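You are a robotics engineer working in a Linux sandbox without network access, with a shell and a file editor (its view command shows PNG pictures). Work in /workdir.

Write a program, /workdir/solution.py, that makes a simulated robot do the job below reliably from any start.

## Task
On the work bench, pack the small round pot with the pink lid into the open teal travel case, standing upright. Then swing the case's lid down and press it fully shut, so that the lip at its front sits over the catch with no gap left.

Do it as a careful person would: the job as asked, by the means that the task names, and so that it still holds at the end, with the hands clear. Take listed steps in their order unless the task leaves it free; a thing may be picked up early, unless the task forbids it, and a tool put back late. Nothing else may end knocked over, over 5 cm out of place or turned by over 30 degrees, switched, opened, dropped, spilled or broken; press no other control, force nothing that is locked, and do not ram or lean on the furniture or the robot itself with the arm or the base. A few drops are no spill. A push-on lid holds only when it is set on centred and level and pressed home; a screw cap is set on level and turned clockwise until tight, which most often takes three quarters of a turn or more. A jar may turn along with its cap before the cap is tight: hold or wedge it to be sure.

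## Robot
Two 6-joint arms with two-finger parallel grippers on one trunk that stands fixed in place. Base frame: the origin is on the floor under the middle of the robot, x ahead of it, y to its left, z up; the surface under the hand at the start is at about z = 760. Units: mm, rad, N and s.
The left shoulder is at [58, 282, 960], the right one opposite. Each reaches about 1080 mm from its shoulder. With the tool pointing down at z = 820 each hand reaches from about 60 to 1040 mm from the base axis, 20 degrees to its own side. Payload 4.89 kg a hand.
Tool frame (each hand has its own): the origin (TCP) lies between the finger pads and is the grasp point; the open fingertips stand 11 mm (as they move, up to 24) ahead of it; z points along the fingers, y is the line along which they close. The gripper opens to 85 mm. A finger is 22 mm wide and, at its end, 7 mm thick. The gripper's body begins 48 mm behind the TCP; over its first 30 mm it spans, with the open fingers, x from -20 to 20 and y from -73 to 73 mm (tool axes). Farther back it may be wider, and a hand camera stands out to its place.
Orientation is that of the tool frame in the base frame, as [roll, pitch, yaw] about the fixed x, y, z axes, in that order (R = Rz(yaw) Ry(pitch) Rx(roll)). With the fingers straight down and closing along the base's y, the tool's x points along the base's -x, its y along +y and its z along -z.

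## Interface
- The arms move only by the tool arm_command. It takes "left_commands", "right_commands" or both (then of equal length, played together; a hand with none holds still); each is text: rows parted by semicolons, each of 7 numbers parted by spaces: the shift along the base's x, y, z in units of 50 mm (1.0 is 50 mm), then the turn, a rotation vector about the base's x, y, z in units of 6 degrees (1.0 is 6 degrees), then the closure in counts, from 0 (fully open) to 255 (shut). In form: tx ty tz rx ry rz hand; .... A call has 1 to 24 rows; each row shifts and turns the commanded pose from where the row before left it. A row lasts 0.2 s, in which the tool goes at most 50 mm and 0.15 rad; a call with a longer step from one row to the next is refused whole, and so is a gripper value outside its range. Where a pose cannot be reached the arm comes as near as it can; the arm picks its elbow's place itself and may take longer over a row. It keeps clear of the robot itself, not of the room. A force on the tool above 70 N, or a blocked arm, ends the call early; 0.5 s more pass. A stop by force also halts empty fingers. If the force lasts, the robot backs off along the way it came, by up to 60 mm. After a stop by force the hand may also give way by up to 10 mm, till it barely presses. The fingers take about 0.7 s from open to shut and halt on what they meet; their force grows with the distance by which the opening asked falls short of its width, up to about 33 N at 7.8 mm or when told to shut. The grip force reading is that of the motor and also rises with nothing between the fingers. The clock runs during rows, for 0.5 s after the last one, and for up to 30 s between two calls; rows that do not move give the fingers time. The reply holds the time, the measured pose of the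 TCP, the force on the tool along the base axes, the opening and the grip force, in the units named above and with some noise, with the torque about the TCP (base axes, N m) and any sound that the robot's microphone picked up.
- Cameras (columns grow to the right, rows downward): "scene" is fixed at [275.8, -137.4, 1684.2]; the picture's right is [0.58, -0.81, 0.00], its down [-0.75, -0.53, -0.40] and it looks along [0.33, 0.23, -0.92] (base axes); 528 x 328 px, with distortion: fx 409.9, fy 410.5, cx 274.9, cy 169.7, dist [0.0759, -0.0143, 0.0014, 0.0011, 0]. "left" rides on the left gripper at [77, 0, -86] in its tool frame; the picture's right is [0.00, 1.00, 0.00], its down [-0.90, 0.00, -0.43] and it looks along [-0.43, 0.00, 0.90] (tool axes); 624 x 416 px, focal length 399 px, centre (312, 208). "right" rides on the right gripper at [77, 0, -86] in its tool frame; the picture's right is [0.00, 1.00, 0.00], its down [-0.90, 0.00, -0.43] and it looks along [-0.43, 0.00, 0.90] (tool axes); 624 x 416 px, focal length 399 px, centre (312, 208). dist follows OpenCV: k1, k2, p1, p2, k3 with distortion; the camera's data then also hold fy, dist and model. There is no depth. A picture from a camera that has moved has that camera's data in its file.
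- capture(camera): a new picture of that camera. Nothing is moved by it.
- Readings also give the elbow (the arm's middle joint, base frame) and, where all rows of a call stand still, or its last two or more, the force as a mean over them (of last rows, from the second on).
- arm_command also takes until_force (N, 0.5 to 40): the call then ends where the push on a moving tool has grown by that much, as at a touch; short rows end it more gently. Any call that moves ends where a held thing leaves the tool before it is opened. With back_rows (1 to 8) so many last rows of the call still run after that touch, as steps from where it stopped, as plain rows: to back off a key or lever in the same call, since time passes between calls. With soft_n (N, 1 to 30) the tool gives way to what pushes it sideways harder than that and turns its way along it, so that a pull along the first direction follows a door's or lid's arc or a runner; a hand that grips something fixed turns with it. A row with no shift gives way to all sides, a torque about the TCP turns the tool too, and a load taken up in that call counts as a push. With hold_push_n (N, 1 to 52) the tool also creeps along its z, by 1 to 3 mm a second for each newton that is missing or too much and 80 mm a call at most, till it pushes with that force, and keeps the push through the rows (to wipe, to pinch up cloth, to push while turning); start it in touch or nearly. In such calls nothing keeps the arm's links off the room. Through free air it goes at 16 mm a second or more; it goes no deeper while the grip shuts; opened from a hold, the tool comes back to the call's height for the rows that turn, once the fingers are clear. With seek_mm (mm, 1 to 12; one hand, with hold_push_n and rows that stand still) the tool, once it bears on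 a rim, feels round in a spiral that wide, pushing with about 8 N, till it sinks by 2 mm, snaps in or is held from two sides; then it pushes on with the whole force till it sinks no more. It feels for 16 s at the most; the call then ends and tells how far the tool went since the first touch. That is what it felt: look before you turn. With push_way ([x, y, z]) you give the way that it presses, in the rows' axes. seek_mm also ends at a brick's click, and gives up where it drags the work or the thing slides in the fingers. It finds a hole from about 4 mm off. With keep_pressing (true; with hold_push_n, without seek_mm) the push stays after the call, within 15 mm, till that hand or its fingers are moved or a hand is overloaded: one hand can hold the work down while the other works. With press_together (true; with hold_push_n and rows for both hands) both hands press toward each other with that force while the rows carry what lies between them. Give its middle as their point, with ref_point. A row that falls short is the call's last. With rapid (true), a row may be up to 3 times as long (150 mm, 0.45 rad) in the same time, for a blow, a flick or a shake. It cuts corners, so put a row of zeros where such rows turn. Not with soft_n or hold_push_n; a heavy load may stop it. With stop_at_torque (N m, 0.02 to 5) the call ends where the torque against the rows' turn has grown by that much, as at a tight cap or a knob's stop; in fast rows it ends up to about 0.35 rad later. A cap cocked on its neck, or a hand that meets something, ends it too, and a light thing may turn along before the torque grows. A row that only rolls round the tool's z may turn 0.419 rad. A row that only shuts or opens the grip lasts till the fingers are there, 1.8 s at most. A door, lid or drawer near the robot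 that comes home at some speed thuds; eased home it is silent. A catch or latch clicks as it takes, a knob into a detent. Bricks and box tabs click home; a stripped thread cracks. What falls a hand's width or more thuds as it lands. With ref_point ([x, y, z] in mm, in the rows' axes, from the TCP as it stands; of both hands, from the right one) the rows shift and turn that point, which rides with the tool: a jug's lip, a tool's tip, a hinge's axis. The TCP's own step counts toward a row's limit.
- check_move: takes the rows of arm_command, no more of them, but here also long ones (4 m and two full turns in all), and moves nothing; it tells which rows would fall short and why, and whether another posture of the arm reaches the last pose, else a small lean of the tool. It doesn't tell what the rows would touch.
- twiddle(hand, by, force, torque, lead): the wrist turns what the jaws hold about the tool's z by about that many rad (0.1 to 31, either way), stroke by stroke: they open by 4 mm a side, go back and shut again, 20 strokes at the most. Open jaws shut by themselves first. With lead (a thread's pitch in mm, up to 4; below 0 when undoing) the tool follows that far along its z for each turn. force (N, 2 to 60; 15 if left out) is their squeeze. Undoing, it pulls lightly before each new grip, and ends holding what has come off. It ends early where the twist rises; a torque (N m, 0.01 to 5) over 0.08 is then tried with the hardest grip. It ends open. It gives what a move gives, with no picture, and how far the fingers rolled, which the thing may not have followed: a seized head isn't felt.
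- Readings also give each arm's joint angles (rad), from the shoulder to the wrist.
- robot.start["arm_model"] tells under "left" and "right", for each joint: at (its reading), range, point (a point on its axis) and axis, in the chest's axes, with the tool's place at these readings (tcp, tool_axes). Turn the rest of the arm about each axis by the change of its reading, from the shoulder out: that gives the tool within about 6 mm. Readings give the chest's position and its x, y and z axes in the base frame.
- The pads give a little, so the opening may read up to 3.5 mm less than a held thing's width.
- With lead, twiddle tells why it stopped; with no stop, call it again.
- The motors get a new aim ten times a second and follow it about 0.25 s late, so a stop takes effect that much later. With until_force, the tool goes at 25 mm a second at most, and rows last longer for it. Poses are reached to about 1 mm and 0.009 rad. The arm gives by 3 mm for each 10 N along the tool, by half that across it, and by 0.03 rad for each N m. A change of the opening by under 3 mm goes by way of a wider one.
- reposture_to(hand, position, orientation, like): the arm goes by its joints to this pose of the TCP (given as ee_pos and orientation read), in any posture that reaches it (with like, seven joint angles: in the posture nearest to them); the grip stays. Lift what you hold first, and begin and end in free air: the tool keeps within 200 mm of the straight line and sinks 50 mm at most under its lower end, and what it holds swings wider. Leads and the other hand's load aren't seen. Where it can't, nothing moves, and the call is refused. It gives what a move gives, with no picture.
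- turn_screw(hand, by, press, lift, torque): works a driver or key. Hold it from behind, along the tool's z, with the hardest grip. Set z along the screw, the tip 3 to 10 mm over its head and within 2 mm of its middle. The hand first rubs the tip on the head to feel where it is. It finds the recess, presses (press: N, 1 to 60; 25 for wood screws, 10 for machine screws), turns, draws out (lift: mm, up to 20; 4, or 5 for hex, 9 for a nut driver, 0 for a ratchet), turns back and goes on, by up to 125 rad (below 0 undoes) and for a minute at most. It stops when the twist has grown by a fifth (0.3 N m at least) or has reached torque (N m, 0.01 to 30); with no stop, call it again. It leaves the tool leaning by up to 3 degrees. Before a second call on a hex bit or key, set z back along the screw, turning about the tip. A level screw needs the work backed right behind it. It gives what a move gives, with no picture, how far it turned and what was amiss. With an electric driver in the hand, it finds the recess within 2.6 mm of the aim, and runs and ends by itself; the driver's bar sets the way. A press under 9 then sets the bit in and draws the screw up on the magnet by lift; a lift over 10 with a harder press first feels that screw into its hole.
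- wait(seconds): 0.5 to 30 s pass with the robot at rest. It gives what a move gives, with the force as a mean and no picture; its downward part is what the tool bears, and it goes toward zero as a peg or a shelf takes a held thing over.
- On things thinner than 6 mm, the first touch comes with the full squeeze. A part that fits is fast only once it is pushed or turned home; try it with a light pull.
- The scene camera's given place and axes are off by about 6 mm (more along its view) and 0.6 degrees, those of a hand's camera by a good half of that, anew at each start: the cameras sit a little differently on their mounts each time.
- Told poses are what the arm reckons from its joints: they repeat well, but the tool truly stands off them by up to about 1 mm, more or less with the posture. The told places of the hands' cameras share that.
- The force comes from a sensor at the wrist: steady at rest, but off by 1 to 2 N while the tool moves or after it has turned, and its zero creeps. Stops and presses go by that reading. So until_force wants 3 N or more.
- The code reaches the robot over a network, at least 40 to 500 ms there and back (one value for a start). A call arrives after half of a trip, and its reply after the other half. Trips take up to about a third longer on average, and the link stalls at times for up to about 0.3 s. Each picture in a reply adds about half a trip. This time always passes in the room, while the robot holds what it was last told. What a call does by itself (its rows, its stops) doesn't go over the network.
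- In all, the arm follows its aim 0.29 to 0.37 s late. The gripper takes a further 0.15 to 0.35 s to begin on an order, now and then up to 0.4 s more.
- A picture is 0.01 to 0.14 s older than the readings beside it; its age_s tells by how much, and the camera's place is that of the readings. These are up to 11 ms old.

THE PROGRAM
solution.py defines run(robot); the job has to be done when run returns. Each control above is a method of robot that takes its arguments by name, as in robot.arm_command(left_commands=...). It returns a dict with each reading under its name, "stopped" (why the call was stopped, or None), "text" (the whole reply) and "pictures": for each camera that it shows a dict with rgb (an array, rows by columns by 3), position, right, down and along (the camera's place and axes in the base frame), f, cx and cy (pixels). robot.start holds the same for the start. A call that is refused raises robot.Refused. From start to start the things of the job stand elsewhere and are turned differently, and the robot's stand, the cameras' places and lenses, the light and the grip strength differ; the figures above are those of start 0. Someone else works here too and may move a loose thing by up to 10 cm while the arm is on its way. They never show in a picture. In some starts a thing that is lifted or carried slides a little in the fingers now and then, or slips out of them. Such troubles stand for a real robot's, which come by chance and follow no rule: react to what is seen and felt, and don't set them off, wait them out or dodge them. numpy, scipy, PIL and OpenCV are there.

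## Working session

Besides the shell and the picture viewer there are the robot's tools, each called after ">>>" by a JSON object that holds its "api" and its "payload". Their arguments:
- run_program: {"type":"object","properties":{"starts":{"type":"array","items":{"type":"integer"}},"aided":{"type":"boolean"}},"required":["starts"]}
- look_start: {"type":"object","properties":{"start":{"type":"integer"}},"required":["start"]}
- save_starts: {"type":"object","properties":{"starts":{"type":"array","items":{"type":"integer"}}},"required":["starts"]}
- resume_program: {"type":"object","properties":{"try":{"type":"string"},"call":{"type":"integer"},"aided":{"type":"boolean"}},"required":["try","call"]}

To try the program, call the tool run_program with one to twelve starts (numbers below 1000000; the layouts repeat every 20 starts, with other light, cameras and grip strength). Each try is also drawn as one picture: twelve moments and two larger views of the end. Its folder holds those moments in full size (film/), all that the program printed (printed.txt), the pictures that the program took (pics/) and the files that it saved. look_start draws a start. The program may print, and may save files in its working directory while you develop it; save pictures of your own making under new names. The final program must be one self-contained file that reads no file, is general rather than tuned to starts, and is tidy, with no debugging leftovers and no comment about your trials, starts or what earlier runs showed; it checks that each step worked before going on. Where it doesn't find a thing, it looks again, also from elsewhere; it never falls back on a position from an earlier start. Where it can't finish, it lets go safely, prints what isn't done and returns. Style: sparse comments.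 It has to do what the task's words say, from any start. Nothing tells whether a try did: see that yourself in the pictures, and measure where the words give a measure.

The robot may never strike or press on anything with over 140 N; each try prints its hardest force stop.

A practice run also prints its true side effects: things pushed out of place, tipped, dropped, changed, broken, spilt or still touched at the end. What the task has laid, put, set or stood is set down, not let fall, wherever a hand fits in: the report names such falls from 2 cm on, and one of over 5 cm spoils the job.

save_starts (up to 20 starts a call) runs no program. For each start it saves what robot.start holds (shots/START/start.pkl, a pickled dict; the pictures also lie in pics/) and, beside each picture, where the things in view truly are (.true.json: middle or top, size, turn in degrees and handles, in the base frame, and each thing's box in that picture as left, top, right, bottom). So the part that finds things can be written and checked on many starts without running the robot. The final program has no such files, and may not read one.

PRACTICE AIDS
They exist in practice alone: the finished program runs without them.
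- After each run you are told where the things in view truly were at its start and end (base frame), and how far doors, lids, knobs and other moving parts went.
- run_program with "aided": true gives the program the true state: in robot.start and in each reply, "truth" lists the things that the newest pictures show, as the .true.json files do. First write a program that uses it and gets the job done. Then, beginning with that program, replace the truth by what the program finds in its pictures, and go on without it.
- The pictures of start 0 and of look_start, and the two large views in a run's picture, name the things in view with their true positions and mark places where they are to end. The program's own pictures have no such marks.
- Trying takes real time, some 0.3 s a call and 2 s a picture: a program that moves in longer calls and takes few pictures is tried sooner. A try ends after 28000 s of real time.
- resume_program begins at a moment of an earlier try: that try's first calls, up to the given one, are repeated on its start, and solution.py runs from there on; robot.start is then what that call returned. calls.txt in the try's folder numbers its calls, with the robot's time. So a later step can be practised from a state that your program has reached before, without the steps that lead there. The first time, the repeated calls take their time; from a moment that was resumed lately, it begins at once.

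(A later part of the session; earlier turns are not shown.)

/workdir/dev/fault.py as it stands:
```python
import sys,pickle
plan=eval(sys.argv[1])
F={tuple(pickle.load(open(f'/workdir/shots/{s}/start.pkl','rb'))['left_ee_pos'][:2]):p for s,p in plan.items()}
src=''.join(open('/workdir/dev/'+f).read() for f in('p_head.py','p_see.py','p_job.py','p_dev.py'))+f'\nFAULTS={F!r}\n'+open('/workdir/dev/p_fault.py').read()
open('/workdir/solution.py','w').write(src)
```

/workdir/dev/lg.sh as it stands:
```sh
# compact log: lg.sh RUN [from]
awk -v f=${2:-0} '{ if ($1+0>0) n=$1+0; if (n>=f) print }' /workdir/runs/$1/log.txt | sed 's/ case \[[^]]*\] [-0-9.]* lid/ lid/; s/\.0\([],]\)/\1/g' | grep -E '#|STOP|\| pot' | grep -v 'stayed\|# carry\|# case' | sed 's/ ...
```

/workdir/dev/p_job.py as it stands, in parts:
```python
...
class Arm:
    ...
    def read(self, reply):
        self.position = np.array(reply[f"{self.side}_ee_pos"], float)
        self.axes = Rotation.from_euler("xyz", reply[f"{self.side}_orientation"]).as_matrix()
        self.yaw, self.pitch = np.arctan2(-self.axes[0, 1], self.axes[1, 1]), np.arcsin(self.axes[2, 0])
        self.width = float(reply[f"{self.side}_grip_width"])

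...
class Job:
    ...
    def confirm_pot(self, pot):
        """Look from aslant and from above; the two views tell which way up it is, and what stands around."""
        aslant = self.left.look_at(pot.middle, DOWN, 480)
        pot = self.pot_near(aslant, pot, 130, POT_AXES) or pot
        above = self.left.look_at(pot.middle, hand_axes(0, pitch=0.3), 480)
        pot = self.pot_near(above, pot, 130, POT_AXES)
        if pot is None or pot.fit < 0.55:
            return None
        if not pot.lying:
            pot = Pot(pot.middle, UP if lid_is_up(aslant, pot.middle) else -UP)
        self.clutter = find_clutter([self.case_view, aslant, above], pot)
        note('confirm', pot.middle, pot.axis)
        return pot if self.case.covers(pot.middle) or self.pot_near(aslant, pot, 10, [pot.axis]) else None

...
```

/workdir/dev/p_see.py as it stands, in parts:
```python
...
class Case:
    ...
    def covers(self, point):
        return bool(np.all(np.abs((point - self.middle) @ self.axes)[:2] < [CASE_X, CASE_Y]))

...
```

>>> {"api": "run_program", "payload": {"starts": [45,51,52,53,54], "aided": true}}

```text
start 45: the program ran to its end; ended at 271 s after 157 calls; force stops 0; side effects: pot pink tipped; pot pink was dropped, not set down; pink-lidded travel pot was let fall 5 cm into its place; picture: runs/021_start45/film.png
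truly, at the start (base frame, mm): pink-lidded travel pot middle [480.0, 183.0, 777.0], turned 180.0 degrees; case top [544.0, -38.0, 764.0], turned -170.0 degrees; travel case lid middle [560.0, -124.0, 872.0], turned to 108.0 degrees (shut 0.0, open 108.0); large white pump head middle [632.0, 210.0, 992.0], slid to -0.0 (shut 0.0, open 14.0); large white pump top middle [635.0, 205.0, 869.0], turned -146.0 degrees; white spray button middle [620.0, 350.0, 871.0], slid to -0.0 (shut 0.0, open 5.0); clear spray cover middle [620.0, 350.0, 867.0], turned 165.0 degrees; travel case snap lip middle [562.0, -138.0, 935.0], slid to -0.0 (shut 0.0, open 2.0); white spray top middle [620.0, 350.0, 813.0], turned 165.0 degrees; large white-topped pump bottle middle [635.0, 205.0, 858.0], turned -146.0 degrees; small orange pump middle [625.0, 435.0, 871.0], slid to -0.0 (shut 0.0, open 6.0); orange pump top middle [620.0, 435.0, 812.0], turned 4.0 degrees; small white-topped spray bottle middle [620.0, 350.0, 805.0], turned 165.0 degrees; pink spray button middle [620.0, 520.0, 871.0], slid to -0.0 (shut 0.0, open 5.0); pink pot lid middle [480.0, 183.0, 791.0], turned 180.0 degrees; clear spray cover middle [620.0, 520.0, 867.0], turned -170.0 degrees
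truly, at the end (base frame, mm): pink-lidded travel pot middle [523.0, -54.0, 785.0], turned -160.0 degrees; case top [546.0, -34.0, 764.0], turned -170.0 degrees; travel case lid middle [561.0, -120.0, 872.0], turned to 108.0 degrees (shut 0.0, open 108.0); large white pump head middle [632.0, 210.0, 992.0], slid to -0.0 (shut 0.0, open 14.0); white spray button middle [620.0, 350.0, 871.0], slid to -0.0 (shut 0.0, open 5.0); clear spray cover middle [620.0, 350.0, 867.0], turned 165.0 degrees; small orange pump middle [625.0, 435.0, 871.0], slid to -0.0 (shut 0.0, open 6.0); large white pump top middle [635.0, 205.0, 869.0], turned -146.0 degrees; white spray top middle [620.0, 350.0, 813.0], turned 165.0 degrees; orange pump top middle [620.0, 435.0, 812.0], turned 4.0 degrees; pink spray button middle [620.0, 520.0, 871.0], slid to -0.0 (shut 0.0, open 5.0); clear spray cover middle [620.0, 520.0, 867.0], turned -170.0 degrees; travel case snap lip middle [563.0, -134.0, 935.0], slid to -0.0 (shut 0.0, open 2.0); pink spray top middle [620.0, 520.0, 813.0], turned -170.0 degrees; small white-topped spray bottle middle [620.0, 350.0, 805.0], turned 165.0 degrees; small orange-topped lotion bottle middle [620.0, 435.0, 805.0], turned 4.0 degrees
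truly, parts that move: travel case lid turns from 0 (shut) to 108 (open) degrees: 108 at the start, 108 to 108 on the way, 108 at the end; large white pump head slides from 0 (shut) to 14 (open) mm: -0 at the start, -0 to -0 on the way, -0 at the end; white spray button slides from 0 (shut) to 5 (open) mm: -0 at the start, -0 to -0 on the way, -0 at the end; travel case snap lip slides from 0 (shut) to 2 (open) mm: -0 at the start, -0 to -0 on the way, -0 at the end; small orange pump slides from 0 (shut) to 6 (open) mm: -0 at the start, -0 to -0 on the way, -0 at the end; pink spray button slides from 0 (shut) to 5 (open) mm: -0 at the start, -0 to -0 on the way, -0 at the end; blue spray button slides from 0 (shut) to 5 (open) mm: -0 at the start, -0 to -0 on the way, -0 at the end
Not done: packing the pot and shutting the case (the pot can't be found)

start 51: the program ran to its end; ended at 302 s after 164 calls; force stops 0; side effects: none; picture: runs/021_start51/film.png
truly, at the start (base frame, mm): pink-lidded travel pot middle [436.0, 150.0, 777.0], turned 180.0 degrees; case top [496.0, -20.0, 764.0], turned 180.0 degrees; travel case lid middle [496.0, -107.0, 872.0], turned to 108.0 degrees (shut 0.0, open 108.0); large white pump head middle [632.0, 210.0, 992.0], slid to -0.0 (shut 0.0, open 14.0); large white pump top middle [635.0, 205.0, 869.0], turned -146.0 degrees; travel case snap lip middle [496.0, -122.0, 935.0], slid to -0.0 (shut 0.0, open 2.0); large white-topped pump bottle middle [635.0, 205.0, 858.0], turned -146.0 degrees; white spray button middle [620.0, 350.0, 871.0], slid to -0.0 (shut 0.0, open 5.0); clear spray cover middle [620.0, 350.0, 867.0], turned 165.0 degrees; white spray top middle [620.0, 350.0, 813.0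], turned 165.0 degrees; small orange pump middle [625.0, 435.0, 871.0], slid to -0.0 (shut 0.0, open 6.0); green screw cap middle [890.0, 210.0, 930.0], turned -90.0 degrees; small white-topped spray bottle middle [620.0, 350.0, 805.0], turned 165.0 degrees; orange pump top middle [620.0, 435.0, 812.0], turned 4.0 degrees; white screw cap middle [900.0, 330.0, 930.0], turned -96.0 degrees; pink pot lid middle [436.0, 150.0, 791.0], turned 180.0 degrees
truly, at the end (base frame, mm): case top [496.0, -20.0, 764.0], turned -180.0 degrees; travel case lid middle [496.0, -19.0, 810.0], turned to -0.0 degrees (shut 0.0, open 108.0); large white pump head middle [632.0, 210.0, 992.0], slid to -0.0 (shut 0.0, open 14.0); white spray button middle [620.0, 350.0, 871.0], slid to -0.0 (shut 0.0, open 5.0); clear spray cover middle [620.0, 350.0, 867.0], turned 165.0 degrees; small orange pump middle [625.0, 435.0, 871.0], slid to -0.0 (shut 0.0, open 6.0); large white pump top middle [635.0, 205.0, 869.0], turned -146.0 degrees; white spray top middle [620.0, 350.0, 813.0], turned 165.0 degrees; orange pump top middle [620.0, 435.0, 812.0], turned 4.0 degrees; pink spray button middle [620.0, 520.0, 871.0], slid to -0.0 (shut 0.0, open 5.0); clear spray cover middle [620.0, 520.0, 867.0], turned -170.0 degrees; pink spray top middle [620.0, 520.0, 813.0], turned -170.0 degrees; small white-topped spray bottle middle [620.0, 350.0, 805.0], turned 165.0 degrees; small orange-topped lotion bottle middle [620.0, 435.0, 805.0], turned 4.0 degrees; large white-topped pump bottle middle [635.0, 205.0, 858.0], turned -146.0 degrees; small pink-topped spray bottle middle [620.0, 520.0, 805.0], turned -170.0 degrees
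truly, parts that move: travel case lid turns from 0 (shut) to 108 (open) degrees: 108 at the start, -0 to 108 on the way, -0 at the end; large white pump head slides from 0 (shut) to 14 (open) mm: -0 at the start, -0 to -0 on the way, -0 at the end; travel case snap lip slides from 0 (shut) to 2 (open) mm: -0 at the start, -0 to 0.3 on the way, 0 at the end; white spray button slides from 0 (shut) to 5 (open) mm: -0 at the start, -0 to -0 on the way, -0 at the end; small orange pump slides from 0 (shut) to 6 (open) mm: -0 at the start, -0 to -0 on the way, -0 at the end; pink spray button slides from 0 (shut) to 5 (open) mm: -0 at the start, -0 to -0 on the way, -0 at the end

start 52: the program ran to its end; ended at 353 s after 168 calls; force stops 0; side effects: none; picture: runs/021_start52/film.png
truly, at the start (base frame, mm): pink-lidded travel pot middle [430.0, 186.0, 777.0], turned 180.0 degrees; case top [510.0, -65.0, 764.0], turned 171.0 degrees; travel case lid middle [497.0, -151.0, 872.0], turned to 108.0 degrees (shut 0.0, open 108.0); large white pump head middle [582.0, 210.0, 992.0], slid to -0.0 (shut 0.0, open 14.0); large white pump top middle [585.0, 205.0, 869.0], turned -146.0 degrees; white screw cap middle [850.0, 330.0, 930.0], turned -96.0 degrees; white spray button middle [570.0, 350.0, 871.0], slid to -0.0 (shut 0.0, open 5.0); green screw cap middle [840.0, 210.0, 930.0], turned -90.0 degrees; small orange pump middle [575.0, 435.0, 871.0], slid to -0.0 (shut 0.0, open 6.0); white spray top middle [570.0, 350.0, 813.0], turned 165.0 degrees; travel case snap lip middle [495.0, -165.0, 935.0], slid to -0.0 (shut 0.0, open 2.0); large white-topped pump bottle middle [585.0, 205.0, 858.0], turned -146.0 degrees; orange pump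 top middle [570.0, 435.0, 812.0], turned 4.0 degrees; small white-topped spray bottle middle [570.0, 350.0, 805.0], turned 165.0 degrees; water refill bottle middle [850.0, 330.0, 848.0], turned -96.0 degrees; pink spray button middle [570.0, 520.0, 871.0], slid to -0.0 (shut 0.0, open 5.0)
truly, at the end (base frame, mm): case top [510.0, -65.0, 764.0], turned 172.0 degrees; travel case lid middle [510.0, -64.0, 810.0], turned to -0.0 degrees (shut 0.0, open 108.0); large white pump head middle [582.0, 210.0, 992.0], slid to -0.0 (shut 0.0, open 14.0); white spray button middle [570.0, 350.0, 871.0], slid to -0.0 (shut 0.0, open 5.0); small orange pump middle [575.0, 435.0, 871.0], slid to -0.0 (shut 0.0, open 6.0); large white pump top middle [585.0, 205.0, 869.0], turned -146.0 degrees; white spray top middle [570.0, 350.0, 813.0], turned 165.0 degrees; orange pump top middle [570.0, 435.0, 812.0], turned 4.0 degrees; pink spray top middle [570.0, 520.0, 813.0], turned -170.0 degrees; small white-topped spray bottle middle [570.0, 350.0, 805.0], turned 165.0 degrees; small orange-topped lotion bottle middle [570.0, 435.0, 805.0], turned 4.0 degrees; large white-topped pump bottle middle [585.0, 205.0, 858.0], turned -146.0 degrees; small pink-topped spray bottle middle [570.0, 520.0, 805.0], turned -170.0 degrees; blue cleaning cloth middle [592.0, -262.0, 763.0], its own corners [[488.0, -164.0, 763.0], [492.0, -361.0, 763.0], [691.0, -357.0, 763.0], [686.0, -160.0, 764.0]], 100% lying open
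truly, parts that move: travel case lid turns from 0 (shut) to 108 (open) degrees: 108 at the start, -0 to 108 on the way, -0 at the end; large white pump head slides from 0 (shut) to 14 (open) mm: -0 at the start, -0 to -0 on the way, -0 at the end; white spray button slides from 0 (shut) to 5 (open) mm: -0 at the start, -0 to -0 on the way, -0 at the end; small orange pump slides from 0 (shut) to 6 (open) mm: -0 at the start, -0 to -0 on the way, -0 at the end; travel case snap lip slides from 0 (shut) to 2 (open) mm: -0 at the start, -0 to 0.3 on the way, 0 at the end; pink spray button slides from 0 (shut) to 5 (open) mm: -0 at the start, -0 to -0 on the way, -0 at the end

start 53: the program ran to its end; ended at 254 s after 143 calls; force stops 0; side effects: none; picture: runs/021_start53/film.png
truly, at the start (base frame, mm): pink-lidded travel pot middle [480.0, 172.0, 777.0], turned 180.0 degrees; case top [540.0, 2.0, 764.0], turned 180.0 degrees; travel case lid middle [540.0, -85.0, 872.0], turned to 108.0 degrees (shut 0.0, open 108.0); large white pump head middle [632.0, 260.0, 992.0], slid to -0.0 (shut 0.0, open 14.0); travel case snap lip middle [540.0, -100.0, 935.0], slid to -0.0 (shut 0.0, open 2.0); large white pump top middle [635.0, 255.0, 869.0], turned -146.0 degrees; large white-topped pump bottle middle [635.0, 255.0, 858.0], turned -146.0 degrees; white spray button middle [620.0, 400.0, 871.0], slid to -0.0 (shut 0.0, open 5.0); clear spray cover middle [620.0, 400.0, 867.0], turned 165.0 degrees; pink pot lid middle [480.0, 172.0, 791.0], turned 180.0 degrees; white spray top middle [620.0, 400.0, 813.0], turned 165.0 degrees; blue cleaning cloth middle [643.0, -212.0, 763.0], its own corners [[538.0, -114.0, 763.0], [542.0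, -311.0, 763.0], [741.0, -307.0, 763.0], [736.0, -110.0, 764.0]], 100% lying open; small orange pump middle [626.0, 485.0, 871.0], slid to -0.0 (shut 0.0, open 6.0); small white-topped spray bottle middle [620.0, 400.0, 805.0], turned 165.0 degrees; orange pump top middle [620.0, 485.0, 812.0], turned 4.0 degrees; travel case middle [540.0, 2.0, 784.0], turned 180.0 degrees
truly, at the end (base frame, mm): pink-lidded travel pot middle [538.0, 6.0, 781.0], turned -45.0 degrees; case top [540.0, 2.0, 764.0], turned -180.0 degrees; travel case lid middle [540.0, 4.0, 810.0], turned to -0.0 degrees (shut 0.0, open 108.0); large white pump head middle [632.0, 260.0, 992.0], slid to -0.0 (shut 0.0, open 14.0); large white pump top middle [635.0, 255.0, 869.0], turned -146.0 degrees; white spray button middle [620.0, 400.0, 871.0], slid to -0.0 (shut 0.0, open 5.0); clear spray cover middle [620.0, 400.0, 867.0], turned 165.0 degrees; small orange pump middle [626.0, 485.0, 871.0], slid to -0.0 (shut 0.0, open 6.0); white spray top middle [620.0, 400.0, 813.0], turned 165.0 degrees; orange pump top middle [620.0, 485.0, 812.0], turned 4.0 degrees; large white-topped pump bottle middle [635.0, 255.0, 858.0], turned -146.0 degrees; pink spray button middle [620.0, 570.0, 871.0], slid to -0.0 (shut 0.0, open 5.0); clear spray cover middle [620.0, 570.0, 867.0], turned -170.0 degrees; small white-topped spray bottle middle [620.0, 400.0, 805.0], turned 165.0 degrees; pink spray top middle [620.0, 570.0, 813.0], turned -170.0 degrees; small orange-topped lotion bottle middle [620.0, 485.0, 805.0], turned 4.0 degrees
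truly, parts that move: travel case lid turns from 0 (shut) to 108 (open) degrees: 108 at the start, -0 to 108 on the way, -0 at the end; large white pump head slides from 0 (shut) to 14 (open) mm: -0 at the start, -0 to -0 on the way, -0 at the end; travel case snap lip slides from 0 (shut) to 2 (open) mm: -0 at the start, -0 to 0.5 on the way, 0 at the end; white spray button slides from 0 (shut) to 5 (open) mm: -0 at the start, -0 to -0 on the way, -0 at the end; small orange pump slides from 0 (shut) to 6 (open) mm: -0 at the start, -0 to -0 on the way, -0 at the end; pink spray button slides from 0 (shut) to 5 (open) mm: -0 at the start, -0 to -0 on the way, -0 at the end

start 54: the program ran to its end; ended at 322 s after 172 calls; force stops 0; side effects: none; picture: runs/021_start54/film.png
truly, at the start (base frame, mm): case top [490.0, -53.0, 764.0], turned 180.0 degrees; travel case lid middle [490.0, -140.0, 872.0], turned to 108.0 degrees (shut 0.0, open 108.0); large white pump head middle [582.0, 210.0, 992.0], slid to -0.0 (shut 0.0, open 14.0); large white pump top middle [585.0, 205.0, 869.0], turned -146.0 degrees; travel case snap lip middle [490.0, -155.0, 935.0], slid to -0.0 (shut 0.0, open 2.0); large white-topped pump bottle middle [585.0, 205.0, 858.0], turned -146.0 degrees; white spray button middle [570.0, 350.0, 871.0], slid to -0.0 (shut 0.0, open 5.0); clear spray cover middle [570.0, 350.0, 867.0], turned 165.0 degrees; white spray top middle [570.0, 350.0, 813.0], turned 165.0 degrees; pink pot lid middle [430.0, 117.0, 791.0], turned 180.0 degrees; green screw cap middle [840.0, 210.0, 930.0], turned -90.0 degrees; blue cleaning cloth middle [592.0, -262.0, 763.0], its own corners [[488.0, -164.0, 763.0], [492.0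, -361.0, 763.0], [691.0, -357.0, 763.0], [686.0, -160.0, 764.0]], 100% lying open; small white-topped spray bottle middle [570.0, 350.0, 805.0], turned 165.0 degrees; small orange pump middle [575.0, 435.0, 871.0], slid to -0.0 (shut 0.0, open 6.0); orange pump top middle [570.0, 435.0, 812.0], turned 4.0 degrees; travel case middle [490.0, -53.0, 784.0], turned 180.0 degrees
truly, at the end (base frame, mm): case top [490.0, -54.0, 764.0], turned -180.0 degrees; travel case lid middle [490.0, -52.0, 810.0], turned to -0.0 degrees (shut 0.0, open 108.0); large white pump head middle [582.0, 210.0, 992.0], slid to -0.0 (shut 0.0, open 14.0); white spray button middle [570.0, 350.0, 871.0], slid to -0.0 (shut 0.0, open 5.0); clear spray cover middle [570.0, 350.0, 867.0], turned 165.0 degrees; small orange pump middle [575.0, 435.0, 871.0], slid to -0.0 (shut 0.0, open 6.0); large white pump top middle [585.0, 205.0, 869.0], turned -146.0 degrees; white spray top middle [570.0, 350.0, 813.0], turned 165.0 degrees; orange pump top middle [570.0, 435.0, 812.0], turned 4.0 degrees; pink spray button middle [570.0, 520.0, 871.0], slid to -0.0 (shut 0.0, open 5.0); clear spray cover middle [570.0, 520.0, 867.0], turned -170.0 degrees; small white-topped spray bottle middle [570.0, 350.0, 805.0], turned 165.0 degrees; small orange-topped lotion bottle middle [570.0, 435.0, 805.0], turned 4.0 degrees; large white-topped pump bottle middle [585.0, 205.0, 858.0], turned -146.0 degrees; blue cleaning cloth middle [592.0, -262.0, 763.0], its own corners [[488.0, -164.0, 763.0], [492.0, -361.0, 763.0], [691.0, -357.0, 763.0], [686.0, -160.0, 764.0]], 100% lying open
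truly, parts that move: travel case lid turns from 0 (shut) to 108 (open) degrees: 108 at the start, -0 to 108 on the way, -0 at the end; large white pump head slides from 0 (shut) to 14 (open) mm: -0 at the start, -0 to -0 on the way, -0 at the end; travel case snap lip slides from 0 (shut) to 2 (open) mm: -0 at the start, -0 to 0.5 on the way, 0 at the end; white spray button slides from 0 (shut) to 5 (open) mm: -0 at the start, -0 to -0 on the way, -0 at the end; small orange pump slides from 0 (shut) to 6 (open) mm: -0 at the start, -0 to -0 on the way, -0 at the end; pink spray button slides from 0 (shut) to 5 (open) mm: -0 at the start, -0 to -0 on the way, -0 at the end
```

```bash
cd /workdir/dev && bash lg.sh 021_start45 24 150 | sed -E 's/(# grasp).*/\1/' | head -60; for s in 51 52 53 54; do echo; echo $s; grep -A3 'STAGED' ../runs/021_start$s/log.txt | tail -1 | cut -c1-170; grep '# confirm' ../runs/021_start$s/log.txt | tr -d '\n'; echo; grep 'l .*w0.0 uf' ../runs/021_start$s/log.txt | cut -c1-150; done
```

```text
24 [None] capture right | pot [513, 74, 845] 0
      # STAGED DROP 3 10 10
25 [43.9] l [546.1, -35.3, 856.2] w44.0 | pot [546, -35, 846] 0
26 [45.8] l [546.3, -34.7, 856.8] w44.0 | pot [540, -34, 848] 36
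27 [47.4] l [546.1, -34.7, 856.8] w65.6 | pot [491, -75, 785] 89
28 [49.4] l [546.5, -35, 876.2] w65.6 | pot [492, -75, 785] 89
      # pot 1124.30 ()
      # pot 1148.00 ()
      # pot 1133.80 (([491.3, -76.9, 786], [0.3, -1, 0], 0.44, True))
      # pot 1156.30 (([490.7, -78.3, 786], [0.3, -1, 0], 0.58, True))
      # confirm [490.7, -78.3, 786] [0.3, -1, 0]
      # grasp
52 [95.2] l [485.5, -82.9, 830.5] w0.0 uf3 STOP stopped in row 9 (left hand): 
53 [98.2] l [510.9, -63.7, 831] w0.0 | pot [505, -64, 785] 86
54 [100.4] l [510.3, -62.8, 1078.5] w0.0 | pot [501, -65, 785] 89
      # pot 1133.50 (([499.9, -66.5, 786], [0.3, -1, 0], 0.58, True))
      # pot 1155.70 (([500.5, -67.9, 786], [0.3, -1, 0], 0.54, True))
      # pot 1134.10 (([500.3, -67.3, 786], [0.3, -1, 0], 0.72, True))
      # pot 1154.90 (([499.5, -68, 786], [0.3, -1, 0], 0.54, True))
      # pot 1132.90 (([499.9, -67, 786], [0.3, -1, 0], 0.68, True))
      # pot 1156.10 (([499.7, -68.2, 786], [0.3, -1, 0], 0.54, True))
      # pot 1133.40 (([499.6, -67, 786], [0.3, -1, 0], 0.67, True))
      # pot 1156.60 (([500.8, -67.9, 786], [0.3, -1, 0], 0.56, True))
      # confirm [500.8, -67.9, 786] [0.3, -1, 0]
      # grasp
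      # pot 935.60 (([501.6, -66.3, 786], [0.3, -1, 0], 0.75, True))
      # pot 854.50 (([501.8, -66.4, 786], [0.3, -1, 0], 0.65, True))
86 [153.5] l [490.3, -54.4, 826.4] w66.4 uf5 STOP stopped in row 2 (left hand):  | pot [504, -66, 785] 89
      # pot 1133.00 (([503.1, -67.4, 786], [0.3, -1, 0], 0.67, True))
      # pot 1156.20 (([503.7, -68.7, 786], [0.3, -1, 0], 0.57, True))
      # confirm [503.7, -68.7, 786] [0.3, -1, 0]
      # grasp
100 [191.1] l [498.2, -73.4, 831] w0.0 uf3 STOP stopped in row 9 (left hand): 
101 [194.1] l [523.7, -53.8, 831.8] w0.0 | pot [518, -55, 786] 86
102 [196.3] l [523.1, -53.4, 1078.8] w0.0 | pot [523, -54, 785] 89
      # pot 1132.70 (([522.5, -55.2, 786], [0.3, -1, 0], 0.60, True))
      # pot 1155.90 (([522.4, -56.5, 786], [0.3, -1, 0], 0.50, True))
      # pot 1133.20 (([523, -55.6, 786], [0.3, -1, 0], 0.73, True))
      # pot 1156.50 (([522.2, -56.6, 786], [0.3, -1, 0], 0.50, True))
      # pot 1133.60 (([522.6, -55.6, 786], [0.3, -1, 0], 0.71, True))
      # pot 1156.20 (([522.6, -56.2, 786], [0.3, -1, 0], 0.51, True))
      # pot 1132.80 (([521.6, -55.5, 786], [0.3, -1, 0], 0.70, True))
      # pot 1156.50 (([522.5, -56.5, 786], [0.3, -1, 0], 0.50, True))
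      # pot 1133.00 (([522.1, -55.2, 786], [0.3, -1, 0], 0.70, True))
      # pot 1156.00 (([522.2, -56.3, 786], [0.3, -1, 0], 0.50, True))
      # pot 1133.00 (([522, -55, 786], [0.3, -1, 0], 0.70, True))
      # pot 1156.50 (([522.6, -56.6, 786], [0.3, -1, 0], 0.51, True))
      # pot 1129.00 (([522.3, -55.5, 786], [0.3, -1, 0], 0.69, True))
      # pot 1156.30 (([522.4, -56.5, 786], [0.3, -1, 0], 0.52, True))
      # pot 1129.50 (([633.1, 513.8, 782], [1, 0.3, 0], 0.44, True))
      # pot 1151.90 ()

51
27 [46.0] l [444.7, -48.4, 856.0] F[1.6, 1.0, -0.4] w65.7 | pot [436.0, -40.0, 819.0] 52 case [496.0, -20.0, 764.0] 180.0 lid 108.0
      # confirm [437.9, 146.6, 778.0] [0.0, 0.0, 1.0]      # confirm [503.2, -2.8, 782.0] [-0.0, -0.0, -1.0]      # confirm [412.5, 167.4, 782.0] [-0.0, -1.0, 0.0]      # confirm [412.6, 172.4, 778.0] [0.0, 0.0, 1.0]      # confirm [498.7, -27.5, 782.0] [0.0, 0.0, 1.0]

52
27 [50.9] l [558.4, -41.9, 856.4] F[1.4, -0.8, -0.1] w65.6 | pot [534.0, -42.0, 785.0] 89 case [510.0, -65.0, 764.0] 171.0 lid 108.0
      # confirm [430.7, 186.8, 778.0] [0.0, 0.0, 1.0]      # confirm [535.0, -39.7, 786.0] [-1.0, 0.3, 0.0]      # confirm [409.1, 117.7, 782.0] [1.0, 0.0, 0.0]      # confirm [415.7, 130.3, 778.0] [0.0, 0.0, 1.0]      # confirm [508.1, -68.8, 782.0] [0.0, 0.0, 1.0]

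53
27 [45.5] l [489.2, 32.6, 856.1] F[-3.8, 0.9, -4.5] w65.5 | pot [520.0, 4.0, 786.0] 87 case [540.0, 2.0, 764.0] -180.0 lid 108.0
      # confirm [477.7, 169.7, 778.0] [0.0, 0.0, 1.0]      # confirm [522.1, -1.3, 786.0] [0.7, 0.7, 0.0]      # confirm [405.5, 195.2, 778.0] [0.0, 0.0, 1.0]      # confirm [534.9, 3.3, 782.0] [0.0, 0.0, 1.0]

54
27 [47.3] l [541.4, -74.9, 855.7] F[-2.0, 0.9, -0.2] w65.6 | pot [549.0, -82.0, 819.0] 59 case [490.0, -53.0, 764.0] -180.0 lid 108.0
      # confirm [431.1, 117.4, 778.0] [0.0, 0.0, 1.0]      # confirm [509.0, -79.5, 786.0] [-0.0, -1.0, 0.0]      # confirm [360.2, 140.4, 782.0] [0.0, 1.0, 0.0]      # confirm [417.3, 153.7, 778.0] [0.0, 0.0, 1.0]      # confirm [493.1, -49.5, 782.0] [0.0, 0.0, 1.0]
```

```bash
cd /workdir/dev && python3 - <<'E'
s=open('p_job.py').read()
def rep(a,b):
    global s
    assert s.count(a)==1,a
    s=s.replace(a,b)
rep('''        if pot is None or pot.fit < 0.55:
            return None
''','''        if pot is None or (pot.fit < 0.5 and not self.case.covers(pot.middle)):
            return None
''')
open('p_job.py','w').write(s)
E
python3 fault.py "{45:{3:(1,(0,0,0,0,1.2,0))}, 55:{3:(1,(-0.1,0,0,0,1.2,0))}, 56:{3:(1,(0,0,0,0,1.25,0))}, 57:{3:(1,(0,0,0,0,-1.2,0))}}"
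```

```text
(no output)
```

>>> {"api": "run_program", "payload": {"starts": [45,55,56,57], "aided": true}}

```text
start 45: the program ran to its end; ended at 192 s after 109 calls; force stops 0; side effects: pink-lidded travel pot was let fall 4 cm into its place; picture: runs/022_start45/film.png
truly, at the start (base frame, mm): pink-lidded travel pot middle [480.0, 183.0, 777.0], turned 180.0 degrees; case top [544.0, -38.0, 764.0], turned -170.0 degrees; travel case lid middle [560.0, -124.0, 872.0], turned to 108.0 degrees (shut 0.0, open 108.0); large white pump head middle [632.0, 210.0, 992.0], slid to -0.0 (shut 0.0, open 14.0); large white pump top middle [635.0, 205.0, 869.0], turned -146.0 degrees; white spray button middle [620.0, 350.0, 871.0], slid to -0.0 (shut 0.0, open 5.0); clear spray cover middle [620.0, 350.0, 867.0], turned 165.0 degrees; travel case snap lip middle [562.0, -138.0, 935.0], slid to -0.0 (shut 0.0, open 2.0); white spray top middle [620.0, 350.0, 813.0], turned 165.0 degrees; large white-topped pump bottle middle [635.0, 205.0, 858.0], turned -146.0 degrees; small orange pump middle [625.0, 435.0, 871.0], slid to -0.0 (shut 0.0, open 6.0); orange pump top middle [620.0, 435.0, 812.0], turned 4.0 degrees; small white-topped spray bottle middle [620.0, 350.0, 805.0], turned 165.0 degrees; pink spray button middle [620.0, 520.0, 871.0], slid to -0.0 (shut 0.0, open 5.0); pink pot lid middle [480.0, 183.0, 791.0], turned 180.0 degrees; clear spray cover middle [620.0, 520.0, 867.0], turned -170.0 degrees
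truly, at the end (base frame, mm): case top [544.0, -38.0, 764.0], turned -170.0 degrees; travel case lid middle [544.0, -37.0, 810.0], turned to -0.0 degrees (shut 0.0, open 108.0); large white pump head middle [632.0, 210.0, 992.0], slid to -0.0 (shut 0.0, open 14.0); white spray button middle [620.0, 350.0, 871.0], slid to -0.0 (shut 0.0, open 5.0); clear spray cover middle [620.0, 350.0, 867.0], turned 165.0 degrees; small orange pump middle [625.0, 435.0, 871.0], slid to -0.0 (shut 0.0, open 6.0); large white pump top middle [635.0, 205.0, 869.0], turned -146.0 degrees; white spray top middle [620.0, 350.0, 813.0], turned 165.0 degrees; orange pump top middle [620.0, 435.0, 812.0], turned 4.0 degrees; pink spray button middle [620.0, 520.0, 871.0], slid to -0.0 (shut 0.0, open 5.0); pink spray top middle [620.0, 520.0, 813.0], turned -170.0 degrees; small white-topped spray bottle middle [620.0, 350.0, 805.0], turned 165.0 degrees; small orange-topped lotion bottle middle [620.0, 435.0, 805.0], turned 4.0 degrees; large white-topped pump bottle middle [635.0, 205.0, 858.0], turned -146.0 degrees; small pink-topped spray bottle middle [620.0, 520.0, 805.0], turned -170.0 degrees
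truly, parts that move: travel case lid turns from 0 (shut) to 108 (open) degrees: 108 at the start, -0 to 108 on the way, -0 at the end; large white pump head slides from 0 (shut) to 14 (open) mm: -0 at the start, -0 to -0 on the way, -0 at the end; white spray button slides from 0 (shut) to 5 (open) mm: -0 at the start, -0 to -0 on the way, -0 at the end; travel case snap lip slides from 0 (shut) to 2 (open) mm: -0 at the start, -0 to 0.4 on the way, 0 at the end; small orange pump slides from 0 (shut) to 6 (open) mm: -0 at the start, -0 to -0 on the way, -0 at the end; pink spray button slides from 0 (shut) to 5 (open) mm: -0 at the start, -0 to -0 on the way, -0 at the end

start 55: the program ran to its end; ended at 134 s after 77 calls; force stops 0; side effects: pink-lidded travel pot was let fall 5 cm into its place; picture: runs/022_start55/film.png
truly, at the start (base frame, mm): pink-lidded travel pot middle [530.0, 189.0, 777.0], turned 180.0 degrees; case top [590.0, 19.0, 764.0], turned -180.0 degrees; travel case lid middle [590.0, -68.0, 872.0], turned to 108.0 degrees (shut 0.0, open 108.0); large white pump head middle [681.0, 210.0, 992.0], slid to -0.0 (shut 0.0, open 14.0); large white pump top middle [685.0, 205.0, 869.0], turned -146.0 degrees; travel case snap lip middle [590.0, -82.0, 935.0], slid to -0.0 (shut 0.0, open 2.0); white spray button middle [670.0, 350.0, 871.0], slid to -0.0 (shut 0.0, open 5.0); clear spray cover middle [670.0, 350.0, 867.0], turned 165.0 degrees; large white-topped pump bottle middle [685.0, 205.0, 858.0], turned -146.0 degrees; white spray top middle [670.0, 350.0, 813.0], turned 165.0 degrees; small orange pump middle [675.0, 435.0, 871.0], slid to -0.0 (shut 0.0, open 6.0); orange pump top middle [670.0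, 435.0, 812.0], turned 4.0 degrees; pink pot lid middle [530.0, 189.0, 791.0], turned 180.0 degrees; small white-topped spray bottle middle [670.0, 350.0, 805.0], turned 165.0 degrees; pink spray button middle [670.0, 520.0, 871.0], slid to -0.0 (shut 0.0, open 5.0); clear spray cover middle [670.0, 520.0, 867.0], turned -170.0 degrees
truly, at the end (base frame, mm): case top [590.0, 19.0, 764.0], turned -180.0 degrees; travel case lid middle [590.0, 21.0, 810.0], turned to -0.0 degrees (shut 0.0, open 108.0); large white pump head middle [681.0, 210.0, 992.0], slid to -0.0 (shut 0.0, open 14.0); white spray button middle [670.0, 350.0, 871.0], slid to -0.0 (shut 0.0, open 5.0); clear spray cover middle [670.0, 350.0, 867.0], turned 165.0 degrees; small orange pump middle [675.0, 435.0, 871.0], slid to -0.0 (shut 0.0, open 6.0); large white pump top middle [685.0, 205.0, 869.0], turned -146.0 degrees; white spray top middle [670.0, 350.0, 813.0], turned 165.0 degrees; orange pump top middle [670.0, 435.0, 812.0], turned 4.0 degrees; pink spray button middle [670.0, 520.0, 871.0], slid to -0.0 (shut 0.0, open 5.0); clear spray cover middle [670.0, 520.0, 867.0], turned -170.0 degrees; pink spray top middle [670.0, 520.0, 813.0], turned -170.0 degrees; small white-topped spray bottle middle [670.0, 350.0, 805.0], turned 165.0 degrees; small orange-topped lotion bottle middle [670.0, 435.0, 805.0], turned 4.0 degrees; large white-topped pump bottle middle [685.0, 205.0, 858.0], turned -146.0 degrees; small pink-topped spray bottle middle [670.0, 520.0, 805.0], turned -170.0 degrees
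truly, parts that move: travel case lid turns from 0 (shut) to 108 (open) degrees: 108 at the start, -0 to 108 on the way, -0 at the end; large white pump head slides from 0 (shut) to 14 (open) mm: -0 at the start, -0 to -0 on the way, -0 at the end; travel case snap lip slides from 0 (shut) to 2 (open) mm: -0 at the start, -0 to 0.2 on the way, 0 at the end; white spray button slides from 0 (shut) to 5 (open) mm: -0 at the start, -0 to -0 on the way, -0 at the end; small orange pump slides from 0 (shut) to 6 (open) mm: -0 at the start, -0 to -0 on the way, -0 at the end; pink spray button slides from 0 (shut) to 5 (open) mm: -0 at the start, -0 to -0 on the way, -0 at the end

start 56: the program ran to its end; ended at 191 s after 109 calls; force stops 0; side effects: none; picture: runs/022_start56/film.png
truly, at the start (base frame, mm): pink-lidded travel pot middle [463.0, 100.0, 777.0], turned 180.0 degrees; case top [504.0, -58.0, 764.0], turned 177.0 degrees; travel case lid middle [499.0, -145.0, 872.0], turned to 108.0 degrees (shut 0.0, open 108.0); large white pump head middle [582.0, 160.0, 992.0], slid to -0.0 (shut 0.0, open 14.0); travel case snap lip middle [498.0, -159.0, 935.0], slid to -0.0 (shut 0.0, open 2.0); large white pump top middle [585.0, 155.0, 869.0], turned -146.0 degrees; white spray button middle [570.0, 300.0, 871.0], slid to -0.0 (shut 0.0, open 5.0); clear spray cover middle [570.0, 300.0, 867.0], turned 165.0 degrees; small orange pump middle [575.0, 385.0, 871.0], slid to -0.0 (shut 0.0, open 6.0); white spray top middle [570.0, 300.0, 813.0], turned 165.0 degrees; white screw cap middle [850.0, 280.0, 930.0], turned -96.0 degrees; green screw cap middle [840.0, 160.0, 930.0], turned -90.0 degrees; large white-topped pump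 bottle middle [585.0, 155.0, 858.0], turned -146.0 degrees; orange pump top middle [570.0, 385.0, 812.0], turned 4.0 degrees; blue cleaning cloth middle [592.0, -312.0, 763.0], its own corners [[488.0, -214.0, 763.0], [492.0, -411.0, 763.0], [691.0, -407.0, 763.0], [686.0, -210.0, 764.0]], 100% lying open; pink spray button middle [570.0, 470.0, 871.0], slid to -0.0 (shut 0.0, open 5.0)
truly, at the end (base frame, mm): case top [504.0, -58.0, 764.0], turned 177.0 degrees; travel case lid middle [504.0, -57.0, 810.0], turned to -0.0 degrees (shut 0.0, open 108.0); small orange pump middle [575.0, 385.0, 871.0], slid to -0.0 (shut 0.0, open 6.0); large white pump head middle [582.0, 160.0, 992.0], slid to -0.0 (shut 0.0, open 14.0); white spray button middle [570.0, 300.0, 871.0], slid to -0.0 (shut 0.0, open 5.0); clear spray cover middle [570.0, 300.0, 867.0], turned 165.0 degrees; pink spray button middle [570.0, 470.0, 871.0], slid to -0.0 (shut 0.0, open 5.0); clear spray cover middle [570.0, 470.0, 867.0], turned -170.0 degrees; orange pump top middle [570.0, 385.0, 812.0], turned 4.0 degrees; white spray top middle [570.0, 300.0, 813.0], turned 165.0 degrees; pink spray top middle [570.0, 470.0, 813.0], turned -170.0 degrees; large white pump top middle [585.0, 155.0, 869.0], turned -146.0 degrees; small orange-topped lotion bottle middle [570.0, 385.0, 805.0], turned 4.0 degrees; small white-topped spray bottle middle [570.0, 300.0, 805.0], turned 165.0 degrees; small pink-topped spray bottle middle [570.0, 470.0, 805.0], turned -170.0 degrees; large white-topped pump bottle middle [585.0, 155.0, 858.0], turned -146.0 degrees
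truly, parts that move: travel case lid turns from 0 (shut) to 108 (open) degrees: 108 at the start, -0 to 108 on the way, -0 at the end; large white pump head slides from 0 (shut) to 14 (open) mm: -0 at the start, -0 to -0 on the way, -0 at the end; travel case snap lip slides from 0 (shut) to 2 (open) mm: -0 at the start, -0 to 0.4 on the way, 0 at the end; white spray button slides from 0 (shut) to 5 (open) mm: -0 at the start, -0 to -0 on the way, -0 at the end; small orange pump slides from 0 (shut) to 6 (open) mm: -0 at the start, -0 to -0 on the way, -0 at the end; pink spray button slides from 0 (shut) to 5 (open) mm: -0 at the start, -0 to -0 on the way, -0 at the end

start 57: the program ran to its end; ended at 325 s after 165 calls; force stops 0; side effects: none; picture: runs/022_start57/film.png
truly, at the start (base frame, mm): pink-lidded travel pot middle [480.0, 191.0, 777.0], turned 180.0 degrees; case top [540.0, 21.0, 764.0], turned -180.0 degrees; travel case lid middle [540.0, -66.0, 872.0], turned to 108.0 degrees (shut 0.0, open 108.0); travel case snap lip middle [540.0, -80.0, 935.0], slid to -0.0 (shut 0.0, open 2.0); large white pump head middle [631.0, 210.0, 992.0], slid to -0.0 (shut 0.0, open 14.0); large white pump top middle [635.0, 205.0, 869.0], turned -146.0 degrees; white spray button middle [620.0, 350.0, 871.0], slid to -0.0 (shut 0.0, open 5.0); clear spray cover middle [620.0, 350.0, 867.0], turned 165.0 degrees; small orange pump middle [625.0, 435.0, 871.0], slid to -0.0 (shut 0.0, open 6.0); white spray top middle [620.0, 350.0, 813.0], turned 165.0 degrees; blue cleaning cloth middle [643.0, -262.0, 763.0], its own corners [[538.0, -164.0, 763.0], [542.0, -361.0, 763.0], [741.0, -357.0, 763.0], [736.0, -160.0, 764.0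]], 100% lying open; large white-topped pump bottle middle [635.0, 205.0, 858.0], turned -146.0 degrees; orange pump top middle [620.0, 435.0, 812.0], turned 4.0 degrees; pink spray button middle [620.0, 520.0, 871.0], slid to -0.0 (shut 0.0, open 5.0); clear spray cover middle [620.0, 520.0, 867.0], turned -170.0 degrees; small white-topped spray bottle middle [620.0, 350.0, 805.0], turned 165.0 degrees
truly, at the end (base frame, mm): case top [540.0, 21.0, 764.0], turned -180.0 degrees; travel case lid middle [540.0, 23.0, 810.0], turned to -0.0 degrees (shut 0.0, open 108.0); large white pump head middle [631.0, 210.0, 992.0], slid to -0.0 (shut 0.0, open 14.0); white spray button middle [620.0, 350.0, 871.0], slid to -0.0 (shut 0.0, open 5.0); clear spray cover middle [620.0, 350.0, 867.0], turned 165.0 degrees; small orange pump middle [625.0, 435.0, 871.0], slid to -0.0 (shut 0.0, open 6.0); large white pump top middle [635.0, 205.0, 869.0], turned -146.0 degrees; white spray top middle [620.0, 350.0, 813.0], turned 165.0 degrees; orange pump top middle [620.0, 435.0, 812.0], turned 4.0 degrees; pink spray button middle [620.0, 520.0, 871.0], slid to -0.0 (shut 0.0, open 5.0); clear spray cover middle [620.0, 520.0, 867.0], turned -170.0 degrees; pink spray top middle [620.0, 520.0, 813.0], turned -170.0 degrees; small white-topped spray bottle middle [620.0, 350.0, 805.0], turned 165.0 degrees; small orange-topped lotion bottle middle [620.0, 435.0, 805.0], turned 4.0 degrees; large white-topped pump bottle middle [635.0, 205.0, 858.0], turned -146.0 degrees; small pink-topped spray bottle middle [620.0, 520.0, 805.0], turned -170.0 degrees
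truly, parts that move: travel case lid turns from 0 (shut) to 108 (open) degrees: 108 at the start, -0 to 108 on the way, -0 at the end; travel case snap lip slides from 0 (shut) to 2 (open) mm: -0 at the start, -0 to 0.2 on the way, 0 at the end; large white pump head slides from 0 (shut) to 14 (open) mm: -0 at the start, -0 to -0 on the way, -0 at the end; white spray button slides from 0 (shut) to 5 (open) mm: -0 at the start, -0 to -0 on the way, -0 at the end; small orange pump slides from 0 (shut) to 6 (open) mm: -0 at the start, -0 to -0 on the way, -0 at the end; pink spray button slides from 0 (shut) to 5 (open) mm: -0 at the start, -0 to -0 on the way, -0 at the end
```

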